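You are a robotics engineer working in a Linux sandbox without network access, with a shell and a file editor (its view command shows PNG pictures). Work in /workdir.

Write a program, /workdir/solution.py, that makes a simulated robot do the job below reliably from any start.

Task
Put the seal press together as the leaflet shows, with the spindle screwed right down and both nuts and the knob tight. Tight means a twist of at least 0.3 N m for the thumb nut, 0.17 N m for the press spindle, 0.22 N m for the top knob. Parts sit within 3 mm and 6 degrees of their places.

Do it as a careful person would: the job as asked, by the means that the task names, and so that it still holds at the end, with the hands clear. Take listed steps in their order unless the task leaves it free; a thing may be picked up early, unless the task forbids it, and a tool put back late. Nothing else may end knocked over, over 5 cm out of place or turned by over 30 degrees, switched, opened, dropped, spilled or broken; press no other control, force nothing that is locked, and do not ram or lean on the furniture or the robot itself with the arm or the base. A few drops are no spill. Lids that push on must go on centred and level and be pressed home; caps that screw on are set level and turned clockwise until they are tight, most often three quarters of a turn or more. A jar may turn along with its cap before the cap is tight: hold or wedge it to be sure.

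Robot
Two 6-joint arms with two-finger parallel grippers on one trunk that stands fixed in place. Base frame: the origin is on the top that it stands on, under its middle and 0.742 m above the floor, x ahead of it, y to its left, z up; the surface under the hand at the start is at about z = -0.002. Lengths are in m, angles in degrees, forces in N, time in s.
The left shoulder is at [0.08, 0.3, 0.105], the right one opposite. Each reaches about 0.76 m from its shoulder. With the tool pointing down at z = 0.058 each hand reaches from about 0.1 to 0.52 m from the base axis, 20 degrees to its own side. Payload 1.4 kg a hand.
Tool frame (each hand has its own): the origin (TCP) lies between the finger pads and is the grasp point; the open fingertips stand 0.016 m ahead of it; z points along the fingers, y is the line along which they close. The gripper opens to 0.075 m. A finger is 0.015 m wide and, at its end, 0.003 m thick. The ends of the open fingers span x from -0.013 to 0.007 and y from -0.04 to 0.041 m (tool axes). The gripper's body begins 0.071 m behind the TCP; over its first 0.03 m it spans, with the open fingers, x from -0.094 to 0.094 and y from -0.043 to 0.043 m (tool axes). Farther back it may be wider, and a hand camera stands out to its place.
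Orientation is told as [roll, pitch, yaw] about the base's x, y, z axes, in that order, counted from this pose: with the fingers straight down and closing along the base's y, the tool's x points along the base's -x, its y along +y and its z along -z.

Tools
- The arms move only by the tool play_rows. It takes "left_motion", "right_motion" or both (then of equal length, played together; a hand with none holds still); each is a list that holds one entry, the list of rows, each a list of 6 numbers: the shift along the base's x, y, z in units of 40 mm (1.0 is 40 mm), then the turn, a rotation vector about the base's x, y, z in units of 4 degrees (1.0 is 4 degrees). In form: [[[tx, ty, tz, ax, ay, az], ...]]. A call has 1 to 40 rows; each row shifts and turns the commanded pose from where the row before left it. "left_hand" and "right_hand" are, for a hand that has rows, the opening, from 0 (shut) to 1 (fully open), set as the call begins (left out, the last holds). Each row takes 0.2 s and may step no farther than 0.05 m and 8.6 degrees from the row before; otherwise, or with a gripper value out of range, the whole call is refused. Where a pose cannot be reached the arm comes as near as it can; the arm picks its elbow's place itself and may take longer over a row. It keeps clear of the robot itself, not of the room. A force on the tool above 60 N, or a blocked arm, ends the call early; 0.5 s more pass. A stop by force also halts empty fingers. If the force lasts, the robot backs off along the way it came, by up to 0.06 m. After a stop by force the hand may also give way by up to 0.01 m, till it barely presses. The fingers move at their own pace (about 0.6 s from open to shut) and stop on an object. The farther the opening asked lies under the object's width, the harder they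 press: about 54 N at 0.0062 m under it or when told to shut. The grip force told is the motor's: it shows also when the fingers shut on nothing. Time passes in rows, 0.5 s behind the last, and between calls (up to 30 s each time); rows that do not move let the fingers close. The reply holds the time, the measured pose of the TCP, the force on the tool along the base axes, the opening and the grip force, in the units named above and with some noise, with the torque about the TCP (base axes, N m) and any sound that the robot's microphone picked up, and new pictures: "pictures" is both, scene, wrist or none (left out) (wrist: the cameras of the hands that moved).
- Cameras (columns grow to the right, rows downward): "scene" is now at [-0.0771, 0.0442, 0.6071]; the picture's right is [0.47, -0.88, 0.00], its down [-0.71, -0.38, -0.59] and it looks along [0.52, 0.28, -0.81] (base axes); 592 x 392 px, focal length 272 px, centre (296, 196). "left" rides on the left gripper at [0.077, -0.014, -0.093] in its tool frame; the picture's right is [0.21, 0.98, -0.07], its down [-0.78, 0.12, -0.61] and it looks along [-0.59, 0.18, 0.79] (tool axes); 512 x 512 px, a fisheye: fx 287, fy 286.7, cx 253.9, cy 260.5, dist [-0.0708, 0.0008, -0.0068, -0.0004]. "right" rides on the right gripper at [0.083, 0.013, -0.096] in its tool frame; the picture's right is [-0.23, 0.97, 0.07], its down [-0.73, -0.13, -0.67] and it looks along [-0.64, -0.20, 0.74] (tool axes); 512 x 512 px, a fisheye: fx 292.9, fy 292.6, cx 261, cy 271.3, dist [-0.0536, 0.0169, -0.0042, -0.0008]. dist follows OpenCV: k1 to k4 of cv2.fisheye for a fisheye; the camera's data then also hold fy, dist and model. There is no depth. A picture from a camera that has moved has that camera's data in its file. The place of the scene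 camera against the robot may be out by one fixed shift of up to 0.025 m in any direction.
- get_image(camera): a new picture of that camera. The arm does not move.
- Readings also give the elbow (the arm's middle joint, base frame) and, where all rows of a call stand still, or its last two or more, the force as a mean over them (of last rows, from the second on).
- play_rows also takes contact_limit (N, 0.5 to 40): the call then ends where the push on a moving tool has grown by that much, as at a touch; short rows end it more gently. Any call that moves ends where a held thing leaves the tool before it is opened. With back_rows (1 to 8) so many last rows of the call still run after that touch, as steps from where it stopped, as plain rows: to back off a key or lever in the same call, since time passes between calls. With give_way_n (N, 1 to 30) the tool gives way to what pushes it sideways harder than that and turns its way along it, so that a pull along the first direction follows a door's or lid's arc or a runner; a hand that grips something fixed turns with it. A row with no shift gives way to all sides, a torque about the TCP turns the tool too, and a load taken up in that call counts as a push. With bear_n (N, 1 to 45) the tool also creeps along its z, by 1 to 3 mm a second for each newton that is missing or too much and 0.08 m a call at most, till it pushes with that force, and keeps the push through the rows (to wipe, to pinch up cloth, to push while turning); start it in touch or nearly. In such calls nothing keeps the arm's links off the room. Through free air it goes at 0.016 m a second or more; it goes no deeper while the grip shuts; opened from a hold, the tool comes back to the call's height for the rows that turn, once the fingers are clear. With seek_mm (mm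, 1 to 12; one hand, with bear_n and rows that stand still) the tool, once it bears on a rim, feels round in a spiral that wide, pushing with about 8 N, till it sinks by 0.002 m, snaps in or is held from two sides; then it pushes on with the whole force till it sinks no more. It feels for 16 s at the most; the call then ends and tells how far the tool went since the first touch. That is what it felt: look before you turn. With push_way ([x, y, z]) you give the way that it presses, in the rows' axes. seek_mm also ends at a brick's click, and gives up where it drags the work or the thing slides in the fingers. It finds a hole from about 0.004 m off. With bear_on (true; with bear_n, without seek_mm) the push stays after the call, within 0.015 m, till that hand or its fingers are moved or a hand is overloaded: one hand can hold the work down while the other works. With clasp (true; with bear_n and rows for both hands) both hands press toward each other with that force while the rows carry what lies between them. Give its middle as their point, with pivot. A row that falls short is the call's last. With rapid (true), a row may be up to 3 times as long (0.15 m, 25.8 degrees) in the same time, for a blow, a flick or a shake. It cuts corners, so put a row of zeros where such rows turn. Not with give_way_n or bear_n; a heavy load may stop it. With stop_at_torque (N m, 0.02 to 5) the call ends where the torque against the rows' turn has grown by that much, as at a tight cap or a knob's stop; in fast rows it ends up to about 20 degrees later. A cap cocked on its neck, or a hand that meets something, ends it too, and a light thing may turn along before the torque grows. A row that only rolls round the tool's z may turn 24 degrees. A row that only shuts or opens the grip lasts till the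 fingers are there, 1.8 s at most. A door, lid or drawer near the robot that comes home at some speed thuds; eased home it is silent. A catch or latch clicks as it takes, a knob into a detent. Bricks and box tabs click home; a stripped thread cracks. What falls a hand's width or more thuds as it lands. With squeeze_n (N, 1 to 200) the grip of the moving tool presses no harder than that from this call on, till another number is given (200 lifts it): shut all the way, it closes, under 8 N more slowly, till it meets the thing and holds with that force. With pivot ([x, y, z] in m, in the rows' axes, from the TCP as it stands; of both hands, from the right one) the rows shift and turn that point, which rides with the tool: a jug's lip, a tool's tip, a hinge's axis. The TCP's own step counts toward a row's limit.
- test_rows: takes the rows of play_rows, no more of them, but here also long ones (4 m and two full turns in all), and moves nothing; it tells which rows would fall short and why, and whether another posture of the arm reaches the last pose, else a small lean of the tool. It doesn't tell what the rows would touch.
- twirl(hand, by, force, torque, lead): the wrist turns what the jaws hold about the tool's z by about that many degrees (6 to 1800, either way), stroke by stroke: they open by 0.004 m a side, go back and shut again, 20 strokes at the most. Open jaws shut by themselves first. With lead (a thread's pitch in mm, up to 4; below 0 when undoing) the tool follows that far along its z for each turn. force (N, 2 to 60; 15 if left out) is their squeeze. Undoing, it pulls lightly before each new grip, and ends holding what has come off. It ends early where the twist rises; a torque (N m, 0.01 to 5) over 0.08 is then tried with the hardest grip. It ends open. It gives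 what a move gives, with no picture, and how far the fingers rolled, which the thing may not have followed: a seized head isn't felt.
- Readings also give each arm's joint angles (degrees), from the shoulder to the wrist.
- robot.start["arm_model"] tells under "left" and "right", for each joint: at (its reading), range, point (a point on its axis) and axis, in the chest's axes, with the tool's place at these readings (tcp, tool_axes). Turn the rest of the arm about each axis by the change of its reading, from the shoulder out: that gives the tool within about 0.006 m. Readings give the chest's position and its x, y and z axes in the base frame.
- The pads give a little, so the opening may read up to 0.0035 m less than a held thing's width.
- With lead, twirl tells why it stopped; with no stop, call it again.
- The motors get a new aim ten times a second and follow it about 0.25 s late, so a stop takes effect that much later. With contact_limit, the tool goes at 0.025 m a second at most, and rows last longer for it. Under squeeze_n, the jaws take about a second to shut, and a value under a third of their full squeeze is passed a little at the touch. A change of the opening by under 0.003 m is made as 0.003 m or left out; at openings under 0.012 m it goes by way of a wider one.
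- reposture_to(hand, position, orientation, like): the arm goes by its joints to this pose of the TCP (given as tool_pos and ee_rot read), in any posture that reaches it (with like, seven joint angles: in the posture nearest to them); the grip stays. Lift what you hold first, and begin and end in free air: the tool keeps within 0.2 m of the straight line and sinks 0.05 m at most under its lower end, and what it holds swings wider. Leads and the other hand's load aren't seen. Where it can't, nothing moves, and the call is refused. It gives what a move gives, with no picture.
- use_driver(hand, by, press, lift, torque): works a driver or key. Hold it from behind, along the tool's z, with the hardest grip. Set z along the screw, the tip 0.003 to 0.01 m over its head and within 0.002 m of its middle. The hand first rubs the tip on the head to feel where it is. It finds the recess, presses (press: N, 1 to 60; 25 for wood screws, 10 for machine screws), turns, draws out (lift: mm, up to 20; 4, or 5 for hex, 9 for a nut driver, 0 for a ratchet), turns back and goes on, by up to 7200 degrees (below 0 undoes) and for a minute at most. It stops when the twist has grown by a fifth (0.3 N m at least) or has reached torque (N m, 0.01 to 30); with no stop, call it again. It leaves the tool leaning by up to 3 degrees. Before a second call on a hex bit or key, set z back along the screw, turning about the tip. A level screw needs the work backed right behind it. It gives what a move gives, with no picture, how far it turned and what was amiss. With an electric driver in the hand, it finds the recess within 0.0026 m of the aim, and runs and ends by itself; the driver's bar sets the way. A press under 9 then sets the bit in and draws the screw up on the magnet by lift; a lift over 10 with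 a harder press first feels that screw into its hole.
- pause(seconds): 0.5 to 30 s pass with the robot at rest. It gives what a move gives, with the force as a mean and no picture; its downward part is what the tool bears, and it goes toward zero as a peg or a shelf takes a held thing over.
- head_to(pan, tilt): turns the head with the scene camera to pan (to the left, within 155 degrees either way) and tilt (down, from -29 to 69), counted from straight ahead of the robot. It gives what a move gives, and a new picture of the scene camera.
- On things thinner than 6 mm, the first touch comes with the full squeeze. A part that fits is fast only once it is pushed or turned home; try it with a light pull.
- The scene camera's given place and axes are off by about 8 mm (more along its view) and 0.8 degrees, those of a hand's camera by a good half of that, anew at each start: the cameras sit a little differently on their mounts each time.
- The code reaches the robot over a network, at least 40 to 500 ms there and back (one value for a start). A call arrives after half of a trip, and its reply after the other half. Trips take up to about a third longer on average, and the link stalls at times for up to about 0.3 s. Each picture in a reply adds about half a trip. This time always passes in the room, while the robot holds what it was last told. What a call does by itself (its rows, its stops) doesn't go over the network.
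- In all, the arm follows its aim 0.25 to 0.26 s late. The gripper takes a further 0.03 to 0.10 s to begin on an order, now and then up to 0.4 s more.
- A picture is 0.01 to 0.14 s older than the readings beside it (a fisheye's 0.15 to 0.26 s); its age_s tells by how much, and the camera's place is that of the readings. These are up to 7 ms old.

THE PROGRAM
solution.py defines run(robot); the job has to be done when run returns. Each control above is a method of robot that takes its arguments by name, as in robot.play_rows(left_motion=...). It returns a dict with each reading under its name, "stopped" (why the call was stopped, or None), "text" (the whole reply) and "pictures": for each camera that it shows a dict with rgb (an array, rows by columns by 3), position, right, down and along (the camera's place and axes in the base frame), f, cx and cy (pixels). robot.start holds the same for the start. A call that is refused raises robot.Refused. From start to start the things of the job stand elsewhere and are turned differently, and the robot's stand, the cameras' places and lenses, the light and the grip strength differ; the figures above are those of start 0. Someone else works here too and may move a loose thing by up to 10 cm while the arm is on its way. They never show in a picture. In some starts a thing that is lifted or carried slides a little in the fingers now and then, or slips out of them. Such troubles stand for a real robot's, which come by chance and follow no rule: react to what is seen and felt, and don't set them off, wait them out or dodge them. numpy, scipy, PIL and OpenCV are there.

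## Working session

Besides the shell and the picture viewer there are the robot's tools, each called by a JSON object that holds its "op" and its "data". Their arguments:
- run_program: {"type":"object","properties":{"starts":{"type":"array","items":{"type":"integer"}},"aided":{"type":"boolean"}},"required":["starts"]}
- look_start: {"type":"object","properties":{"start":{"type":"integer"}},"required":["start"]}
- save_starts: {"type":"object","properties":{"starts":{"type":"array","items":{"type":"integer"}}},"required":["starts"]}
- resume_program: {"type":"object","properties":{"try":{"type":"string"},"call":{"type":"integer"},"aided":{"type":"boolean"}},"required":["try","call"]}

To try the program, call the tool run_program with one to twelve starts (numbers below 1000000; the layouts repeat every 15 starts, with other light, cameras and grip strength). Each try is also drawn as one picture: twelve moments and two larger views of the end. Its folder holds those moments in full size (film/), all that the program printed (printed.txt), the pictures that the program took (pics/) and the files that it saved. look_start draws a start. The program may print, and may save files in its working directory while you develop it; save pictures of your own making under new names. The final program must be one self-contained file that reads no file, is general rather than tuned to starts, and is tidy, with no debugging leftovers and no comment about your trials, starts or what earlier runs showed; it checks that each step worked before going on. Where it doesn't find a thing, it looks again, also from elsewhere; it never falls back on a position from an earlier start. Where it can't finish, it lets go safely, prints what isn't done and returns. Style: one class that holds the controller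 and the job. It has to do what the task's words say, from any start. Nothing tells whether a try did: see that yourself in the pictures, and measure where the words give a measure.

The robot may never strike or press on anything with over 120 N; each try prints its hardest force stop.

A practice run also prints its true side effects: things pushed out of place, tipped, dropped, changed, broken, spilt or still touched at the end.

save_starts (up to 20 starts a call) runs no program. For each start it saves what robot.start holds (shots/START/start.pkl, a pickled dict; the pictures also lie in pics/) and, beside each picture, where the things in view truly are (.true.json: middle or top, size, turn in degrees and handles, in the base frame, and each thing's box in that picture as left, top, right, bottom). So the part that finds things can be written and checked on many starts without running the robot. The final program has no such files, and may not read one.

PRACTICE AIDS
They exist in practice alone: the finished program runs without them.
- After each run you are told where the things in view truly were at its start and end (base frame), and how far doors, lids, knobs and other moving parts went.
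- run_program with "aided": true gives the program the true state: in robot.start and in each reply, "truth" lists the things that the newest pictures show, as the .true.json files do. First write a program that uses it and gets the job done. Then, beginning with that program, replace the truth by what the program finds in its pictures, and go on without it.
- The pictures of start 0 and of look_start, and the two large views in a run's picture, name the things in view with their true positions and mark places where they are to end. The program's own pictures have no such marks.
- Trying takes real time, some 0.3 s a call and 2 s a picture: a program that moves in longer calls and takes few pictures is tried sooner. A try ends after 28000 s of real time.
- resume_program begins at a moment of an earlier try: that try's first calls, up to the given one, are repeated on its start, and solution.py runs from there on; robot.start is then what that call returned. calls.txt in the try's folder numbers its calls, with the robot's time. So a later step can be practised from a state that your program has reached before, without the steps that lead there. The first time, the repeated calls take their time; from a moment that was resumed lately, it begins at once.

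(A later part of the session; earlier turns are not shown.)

{"op": "run_program", "data": {"starts": [15,16,17,18,20,21,22,23,24,25,26,27], "aided": true}}

```text
start 15: the program ran to its end; ended at 119 s after 46 calls; force stops 0; side effects: none; picture: runs/017_start15/film.png
truly, at the start (base frame, m): counter die middle [0.233, 0.085, 0.006], turned -48.0 degrees; spring sleeve middle [0.654, 0.193, 0.014], turned -17.0 degrees; spring sleeve middle [0.098, -0.004, 0.014], turned 104.0 degrees; die plate middle [0.244, 0.224, 0.014], turned 58.0 degrees; press bridge middle [0.612, 0.515, 0.008], turned 173.0 degrees; fly arm middle [0.314, -0.038, 0.01], turned -122.0 degrees; thumb nut middle [0.473, 0.364, 0.005], turned 141.0 degrees; thumb nut middle [0.06, 0.137, 0.005], turned 29.0 degrees; press spindle middle [0.186, 0.02, 0.034], turned -139.0 degrees; top knob middle [0.415, 0.289, 0.011], turned 62.0 degrees; spindle block middle [0.186, 0.02, 0.014], turned -150.0 degrees; leaflet middle [0.685, 0.015, 0.139], turned -132.0 degrees
truly, at the end (base frame, m): counter die middle [0.233, 0.085, 0.006], turned -48.0 degrees; spring sleeve middle [0.654, 0.193, 0.014], turned -17.0 degrees; spring sleeve middle [0.098, -0.004, 0.014], turned 104.0 degrees; die plate middle [0.244, 0.224, 0.014], turned 58.0 degrees; press bridge middle [0.612, 0.515, 0.008], turned 173.0 degrees; fly arm middle [0.314, -0.038, 0.01], turned -122.0 degrees; thumb nut middle [0.473, 0.364, 0.005], turned 141.0 degrees; thumb nut middle [0.06, 0.137, 0.005], turned 29.0 degrees; press spindle middle [0.186, 0.02, 0.034], turned -139.0 degrees; top knob middle [0.415, 0.289, 0.011], turned 62.0 degrees; spindle block middle [0.186, 0.02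, 0.014], turned -150.0 degrees

start 16: the program ran to its end; ended at 264 s after 86 calls; force stops 0; side effects: none; picture: runs/017_start16/film.png
truly, at the start (base frame, m): counter die middle [0.079, 0.157, 0.009], turned 40.0 degrees; spring sleeve middle [0.565, -0.179, 0.017], turned 21.0 degrees; spring sleeve middle [0.189, -0.006, 0.017], turned 43.0 degrees; die plate middle [0.686, -0.294, 0.017], turned 41.0 degrees; press bridge middle [0.246, 0.065, 0.011], turned -41.0 degrees; fly arm middle [0.318, -0.29, 0.013], turned -78.0 degrees; thumb nut middle [0.469, -0.275, 0.008], turned -36.0 degrees; thumb nut middle [0.516, -0.345, 0.008], turned -39.0 degrees; press spindle middle [0.519, -0.103, 0.016], turned -153.0 degrees; top knob middle [0.198, -0.162, 0.014], turned -78.0 degrees; spindle block middle [0.556, -0.268, 0.018], turned -26.0 degrees; leaflet middle [0.59, 0.079, 0.141], turned -45.0 degrees
truly, at the end (base frame, m): counter die middle [0.079, 0.157, 0.009], turned 40.0 degrees; spring sleeve middle [0.565, -0.179, 0.017], turned 21.0 degrees; spring sleeve middle [0.189, -0.006, 0.017], turned 43.0 degrees; die plate middle [0.686, -0.294, 0.017], turned 41.0 degrees; press bridge middle [0.246, 0.065, 0.011], turned -41.0 degrees; fly arm middle [0.318, -0.29, 0.013], turned -78.0 degrees; thumb nut middle [0.469, -0.275, 0.008], turned -36.0 degrees; thumb nut middle [0.516, -0.345, 0.008], turned -39.0 degrees; press spindle middle [0.519, -0.103, 0.016], turned -153.0 degrees; top knob middle [0.198, -0.162, 0.014], turned -78.0 degrees

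start 17: the program ran to its end; ended at 98 s after 35 calls; force stops 0; side effects: none; picture: runs/017_start17/film.png
truly, at the start (base frame, m): counter die middle [0.285, -0.45, 0.0], turned -60.0 degrees; spring sleeve middle [0.129, 0.124, 0.008], turned 12.0 degrees; spring sleeve middle [0.202, -0.15, 0.008], turned 24.0 degrees; die plate middle [0.205, 0.199, 0.008], turned -66.0 degrees; press bridge middle [0.407, 0.152, 0.002], turned 68.0 degrees; fly arm middle [0.435, -0.304, 0.004], turned -74.0 degrees; thumb nut middle [0.182, -0.206, -0.001], turned -84.0 degrees; thumb nut middle [0.217, -0.393, -0.001], turned -99.0 degrees; press spindle middle [0.274, -0.291, 0.006], turned 162.0 degrees; top knob middle [0.329, -0.026, 0.005], turned 150.0 degrees; spindle block middle [0.322, -0.36, 0.008], turned -39.0 degrees; leaflet middle [0.59, -0.272, 0.126], turned -86.0 degrees
truly, at the end (base frame, m): counter die middle [0.285, -0.45, 0.0], turned -60.0 degrees; spring sleeve middle [0.129, 0.124, 0.008], turned 12.0 degrees; spring sleeve middle [0.202, -0.15, 0.008], turned 24.0 degrees; die plate middle [0.205, 0.199, 0.008], turned -66.0 degrees; press bridge middle [0.407, 0.152, 0.002], turned 68.0 degrees; fly arm middle [0.435, -0.304, 0.004], turned -74.0 degrees; thumb nut middle [0.182, -0.206, -0.001], turned -84.0 degrees; thumb nut middle [0.217, -0.393, -0.001], turned -99.0 degrees; top knob middle [0.329, -0.026, 0.005], turned 150.0 degrees

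start 18: the program ran to its end; ended at 118 s after 45 calls; force stops 0; side effects: none; picture: runs/017_start18/film.png
truly, at the start (base frame, m): counter die middle [0.211, -0.237, 0.007], turned -135.0 degrees; spring sleeve middle [0.346, -0.497, 0.015], turned 87.0 degrees; spring sleeve middle [0.163, 0.009, 0.015], turned -61.0 degrees; die plate middle [0.43, -0.106, 0.015], turned -154.0 degrees; press bridge middle [0.222, 0.254, 0.009], turned -57.0 degrees; fly arm middle [0.49, -0.261, 0.011], turned -96.0 degrees; thumb nut middle [0.314, 0.162, 0.006], turned -79.0 degrees; thumb nut middle [0.191, -0.397, 0.006], turned -86.0 degrees; press spindle middle [0.326, -0.385, 0.013], turned 143.0 degrees; top knob middle [0.086, 0.015, 0.012], turned 138.0 degrees; spindle block middle [0.37, -0.282, 0.015], turned -81.0 degrees; leaflet middle [0.622, -0.007, 0.122], turned -84.0 degrees
truly, at the end (base frame, m): counter die middle [0.211, -0.237, 0.007], turned -135.0 degrees; spring sleeve middle [0.346, -0.497, 0.015], turned 87.0 degrees; spring sleeve middle [0.163, 0.009, 0.015], turned -61.0 degrees; die plate middle [0.43, -0.106, 0.015], turned -154.0 degrees; press bridge middle [0.222, 0.254, 0.009], turned -57.0 degrees; fly arm middle [0.49, -0.261, 0.011], turned -96.0 degrees; thumb nut middle [0.314, 0.162, 0.006], turned -79.0 degrees; thumb nut middle [0.191, -0.397, 0.006], turned -86.0 degrees; press spindle middle [0.326, -0.385, 0.013], turned 143.0 degrees; top knob middle [0.086, 0.015, 0.012], turned 138.0 degrees

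start 20: the program ran to its end; ended at 118 s after 45 calls; force stops 0; side effects: none; picture: runs/017_start20/film.png
truly, at the start (base frame, m): counter die middle [0.387, -0.062, 0.003], turned 96.0 degrees; spring sleeve middle [0.611, -0.351, 0.011], turned 87.0 degrees; spring sleeve middle [0.348, 0.103, 0.011], turned 4.0 degrees; die plate middle [0.212, -0.172, 0.011], turned -55.0 degrees; press bridge middle [0.235, 0.207, 0.005], turned 44.0 degrees; fly arm middle [0.516, -0.134, 0.008], turned -43.0 degrees; thumb nut middle [0.408, -0.155, 0.002], turned -49.0 degrees; thumb nut middle [0.353, -0.292, 0.002], turned -6.0 degrees; press spindle middle [0.446, -0.263, 0.033], turned 62.0 degrees; top knob middle [0.239, 0.016, 0.008], turned 142.0 degrees; spindle block middle [0.446, -0.263, 0.012], turned -39.0 degrees; leaflet middle [0.54, 0.13, 0.121], turned -52.0 degrees
truly, at the end (base frame, m): counter die middle [0.387, -0.062, 0.003], turned 96.0 degrees; spring sleeve middle [0.611, -0.351, 0.011], turned 87.0 degrees; spring sleeve middle [0.348, 0.103, 0.011], turned 4.0 degrees; die plate middle [0.212, -0.172, 0.011], turned -55.0 degrees; press bridge middle [0.235, 0.207, 0.005], turned 44.0 degrees; fly arm middle [0.516, -0.134, 0.008], turned -43.0 degrees; thumb nut middle [0.408, -0.155, 0.002], turned -49.0 degrees; top knob middle [0.239, 0.016, 0.008], turned 142.0 degrees; leaflet middle [0.54, 0.13, 0.121], turned -52.0 degrees

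start 21: the program ran to its end; ended at 112 s after 41 calls; force stops 0; side effects: none; picture: runs/017_start21/film.png
truly, at the start (base frame, m): counter die middle [0.391, 0.502, 0.002], turned -108.0 degrees; spring sleeve middle [0.128, 0.117, 0.009], turned 46.0 degrees; spring sleeve middle [0.246, -0.142, 0.009], turned 171.0 degrees; die plate middle [0.119, 0.528, 0.009], turned 140.0 degrees; press bridge middle [0.198, 0.405, 0.004], turned 167.0 degrees; fly arm middle [0.37, 0.152, 0.006], turned 125.0 degrees; thumb nut middle [0.132, -0.017, 0.001], turned -54.0 degrees; thumb nut middle [0.246, 0.011, 0.001], turned 98.0 degrees; press spindle middle [0.325, -0.035, 0.03], turned -30.0 degrees; top knob middle [0.396, 0.306, 0.006], turned 93.0 degrees; leaflet middle [0.599, 0.12, 0.135], turned -88.0 degrees; spindle block middle [0.325, -0.035, 0.01], turned -55.0 degrees
truly, at the end (base frame, m): counter die middle [0.391, 0.502, 0.002], turned -108.0 degrees; spring sleeve middle [0.128, 0.117, 0.009], turned 46.0 degrees; spring sleeve middle [0.246, -0.142, 0.009], turned 171.0 degrees; die plate middle [0.119, 0.528, 0.009], turned 140.0 degrees; press bridge middle [0.198, 0.405, 0.004], turned 167.0 degrees; fly arm middle [0.37, 0.152, 0.006], turned 125.0 degrees; thumb nut middle [0.132, -0.017, 0.001], turned -54.0 degrees; thumb nut middle [0.246, 0.011, 0.001], turned 98.0 degrees; press spindle middle [0.325, -0.035, 0.03], turned -30.0 degrees; top knob middle [0.396, 0.306, 0.006], turned 93.0 degrees; spindle block middle [0.325, -0.035, 0.01], turned -55.0 degrees

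start 22: the program ran to its end; ended at 90 s after 37 calls; force stops 0; side effects: none; picture: runs/017_start22/film.png
truly, at the start (base frame, m): counter die middle [0.469, -0.339, 0.007], turned -168.0 degrees; spring sleeve middle [0.114, -0.125, 0.015], turned 160.0 degrees; spring sleeve middle [0.714, -0.287, 0.015], turned -159.0 degrees; die plate middle [0.148, 0.004, 0.015], turned -56.0 degrees; press bridge middle [0.224, 0.128, 0.009], turned -61.0 degrees; fly arm middle [0.27, -0.292, 0.011], turned -52.0 degrees; thumb nut middle [0.295, -0.194, 0.006], turned -138.0 degrees; thumb nut middle [0.449, -0.117, 0.006], turned 138.0 degrees; press spindle middle [0.536, -0.175, 0.014], turned -16.0 degrees; top knob middle [0.324, -0.031, 0.012], turned 123.0 degrees; spindle block middle [0.505, -0.255, 0.016], turned -47.0 degrees; leaflet middle [0.62, 0.058, 0.126], turned -46.0 degrees
truly, at the end (base frame, m): spring sleeve middle [0.114, -0.125, 0.015], turned 160.0 degrees; spring sleeve middle [0.714, -0.287, 0.015], turned -159.0 degrees; die plate middle [0.148, 0.004, 0.015], turned -56.0 degrees; press bridge middle [0.224, 0.128, 0.009], turned -61.0 degrees; fly arm middle [0.27, -0.292, 0.011], turned -52.0 degrees; thumb nut middle [0.295, -0.194, 0.006], turned -138.0 degrees; thumb nut middle [0.449, -0.117, 0.006], turned 138.0 degrees; press spindle middle [0.536, -0.175, 0.014], turned -16.0 degrees; top knob middle [0.415, -0.013, 0.012], turned 123.0 degrees

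start 23: the program ran to its end; ended at 123 s after 45 calls; force stops 0; side effects: none; picture: runs/017_start23/film.png
truly, at the start (base frame, m): counter die middle [0.62, -0.306, -0.001], turned 92.0 degrees; spring sleeve middle [0.172, -0.124, 0.007], turned -172.0 degrees; spring sleeve middle [0.237, 0.183, 0.007], turned -78.0 degrees; die plate middle [0.255, 0.071, 0.007], turned 94.0 degrees; press bridge middle [0.412, -0.039, 0.001], turned 21.0 degrees; fly arm middle [0.64, -0.176, 0.003], turned 127.0 degrees; thumb nut middle [0.36, -0.267, -0.002], turned 170.0 degrees; thumb nut middle [0.333, -0.333, -0.002], turned 118.0 degrees; press spindle middle [0.487, -0.093, 0.027], turned 66.0 degrees; top knob middle [0.252, -0.24, 0.004], turned 144.0 degrees; spindle block middle [0.487, -0.093, 0.007], turned -25.0 degrees; leaflet middle [0.581, 0.097, 0.123], turned -42.0 degrees
truly, at the end (base frame, m): counter die middle [0.62, -0.306, -0.001], turned 92.0 degrees; spring sleeve middle [0.172, -0.124, 0.007], turned -172.0 degrees; spring sleeve middle [0.237, 0.183, 0.007], turned -78.0 degrees; die plate middle [0.255, 0.071, 0.007], turned 94.0 degrees; press bridge middle [0.412, -0.039, 0.001], turned 21.0 degrees; fly arm middle [0.64, -0.176, 0.003], turned 127.0 degrees; press spindle middle [0.487, -0.093, 0.027], turned 66.0 degrees; leaflet middle [0.581, 0.097, 0.123], turned -42.0 degrees; spindle block middle [0.487, -0.093, 0.007], turned -25.0 degrees

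start 24: the program ran to its end; ended at 119 s after 44 calls; force stops 0; side effects: none; picture: runs/017_start24/film.png
truly, at the start (base frame, m): counter die middle [0.137, 0.217, 0.001], turned -115.0 degrees; spring sleeve middle [0.322, 0.116, 0.009], turned -2.0 degrees; spring sleeve middle [0.178, -0.019, 0.009], turned 123.0 degrees; die plate middle [0.363, 0.521, 0.009], turned -5.0 degrees; press bridge middle [0.672, 0.302, 0.003], turned 101.0 degrees; fly arm middle [0.181, 0.356, 0.006], turned -49.0 degrees; thumb nut middle [0.297, 0.418, 0.0], turned 141.0 degrees; thumb nut middle [0.128, 0.07, 0.0], turned -145.0 degrees; press spindle middle [0.395, 0.113, 0.008], turned 157.0 degrees; top knob middle [0.439, 0.325, 0.006], turned 68.0 degrees; leaflet middle [0.537, 0.022, 0.115], turned -137.0 degrees; spindle block middle [0.209, 0.074, 0.01], turned -145.0 degrees
truly, at the end (base frame, m): counter die middle [0.137, 0.217, 0.001], turned -115.0 degrees; spring sleeve middle [0.322, 0.116, 0.009], turned -2.0 degrees; spring sleeve middle [0.178, -0.019, 0.009], turned 123.0 degrees; die plate middle [0.363, 0.521, 0.009], turned -5.0 degrees; press bridge middle [0.672, 0.302, 0.003], turned 101.0 degrees; fly arm middle [0.181, 0.356, 0.006], turned -49.0 degrees; thumb nut middle [0.297, 0.418, 0.0], turned 141.0 degrees; thumb nut middle [0.128, 0.07, 0.0], turned -145.0 degrees; press spindle middle [0.395, 0.113, 0.008], turned 157.0 degrees; top knob middle [0.439, 0.325, 0.006], turned 68.0 degrees

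start 25: the program ran to its end; ended at 107 s after 39 calls; force stops 0; side effects: none; picture: runs/017_start25/film.png
truly, at the start (base frame, m): counter die middle [0.096, 0.003, 0.005], turned -123.0 degrees; spring sleeve middle [0.167, 0.353, 0.013], turned -7.0 degrees; spring sleeve middle [0.654, 0.269, 0.013], turned 40.0 degrees; die plate middle [0.517, 0.397, 0.013], turned 158.0 degrees; press bridge middle [0.4, 0.494, 0.007], turned -173.0 degrees; fly arm middle [0.205, -0.097, 0.009], turned 61.0 degrees; thumb nut middle [0.17, 0.127, 0.004], turned 145.0 degrees; thumb nut middle [0.091, 0.115, 0.004], turned -99.0 degrees; press spindle middle [0.316, 0.027, 0.034], turned -170.0 degrees; top knob middle [0.255, 0.252, 0.01], turned 85.0 degrees; spindle block middle [0.316, 0.027, 0.013], turned -156.0 degrees; leaflet middle [0.596, 0.014, 0.139], turned -135.0 degrees
truly, at the end (base frame, m): counter die middle [0.096, 0.003, 0.005], turned -123.0 degrees; spring sleeve middle [0.167, 0.353, 0.013], turned -7.0 degrees; spring sleeve middle [0.654, 0.269, 0.013], turned 40.0 degrees; die plate middle [0.517, 0.397, 0.013], turned 158.0 degrees; press bridge middle [0.4, 0.494, 0.007], turned -173.0 degrees; fly arm middle [0.205, -0.097, 0.009], turned 61.0 degrees; thumb nut middle [0.17, 0.127, 0.004], turned 145.0 degrees; thumb nut middle [0.091, 0.115, 0.004], turned -99.0 degrees; press spindle middle [0.316, 0.027, 0.034], turned -170.0 degrees; top knob middle [0.255, 0.252, 0.01], turned 85.0 degrees; spindle block middle [0.316, 0.027, 0.013], turned -156.0 degrees

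start 26: the program ran to its end; ended at 227 s after 73 calls; force stops 0; side effects: none; picture: runs/017_start26/film.png
truly, at the start (base frame, m): counter die middle [0.524, -0.326, 0.009], turned 15.0 degrees; spring sleeve middle [0.133, -0.016, 0.017], turned 29.0 degrees; spring sleeve middle [0.669, -0.254, 0.017], turned 30.0 degrees; die plate middle [0.308, 0.097, 0.017], turned 152.0 degrees; press bridge middle [0.115, -0.135, 0.011], turned 148.0 degrees; fly arm middle [0.468, -0.057, 0.014], turned 168.0 degrees; thumb nut middle [0.192, 0.053, 0.008], turned 45.0 degrees; thumb nut middle [0.571, -0.267, 0.008], turned -21.0 degrees; press spindle middle [0.596, -0.141, 0.016], turned 15.0 degrees; top knob middle [0.246, 0.244, 0.014], turned -96.0 degrees; spindle block middle [0.494, -0.224, 0.018], turned -17.0 degrees; leaflet middle [0.553, 0.114, 0.134], turned -42.0 degrees
truly, at the end (base frame, m): spring sleeve middle [0.133, -0.016, 0.017], turned 29.0 degrees; spring sleeve middle [0.669, -0.254, 0.017], turned 30.0 degrees; die plate middle [0.308, 0.097, 0.017], turned 152.0 degrees; press bridge middle [0.115, -0.135, 0.011], turned 148.0 degrees; fly arm middle [0.468, -0.057, 0.014], turned 168.0 degrees; thumb nut middle [0.192, 0.053, 0.008], turned 45.0 degrees; press spindle middle [0.596, -0.141, 0.016], turned 15.0 degrees; top knob middle [0.246, 0.244, 0.014], turned -96.0 degrees; spindle block middle [0.494, -0.224, 0.018], turned -17.0 degrees; leaflet middle [0.553, 0.114, 0.134], turned -42.0 degrees

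start 27: the program ran to its end; ended at 105 s after 39 calls; force stops 0; side effects: none; picture: runs/017_start27/film.png
truly, at the start (base frame, m): counter die middle [0.521, -0.504, 0.005], turned 30.0 degrees; spring sleeve middle [0.174, 0.084, 0.013], turned -28.0 degrees; die plate middle [0.448, -0.115, 0.013], turned -54.0 degrees; press bridge middle [0.165, -0.096, 0.007], turned -152.0 degrees; fly arm middle [0.738, -0.32, 0.01], turned -104.0 degrees; thumb nut middle [0.258, -0.364, 0.004], turned 70.0 degrees; thumb nut middle [0.07, 0.048, 0.004], turned -2.0 degrees; press spindle middle [0.509, -0.401, 0.011], turned -83.0 degrees; top knob middle [0.256, 0.004, 0.01], turned 149.0 degrees; spindle block middle [0.533, -0.35, 0.014], turned -73.0 degrees; leaflet middle [0.587, -0.007, 0.133], turned -54.0 degrees
truly, at the end (base frame, m): spring sleeve middle [0.636, -0.493, 0.013], turned 137.0 degrees; spring sleeve middle [0.174, 0.084, 0.013], turned -28.0 degrees; die plate middle [0.448, -0.115, 0.013], turned -54.0 degrees; press bridge middle [0.165, -0.096, 0.007], turned -152.0 degrees; fly arm middle [0.738, -0.32, 0.01], turned -104.0 degrees; thumb nut middle [0.07, 0.048, 0.004], turned -2.0 degrees; press spindle middle [0.509, -0.401, 0.011], turned -83.0 degrees; top knob middle [0.256, 0.004, 0.01], turned 149.0 degrees
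```

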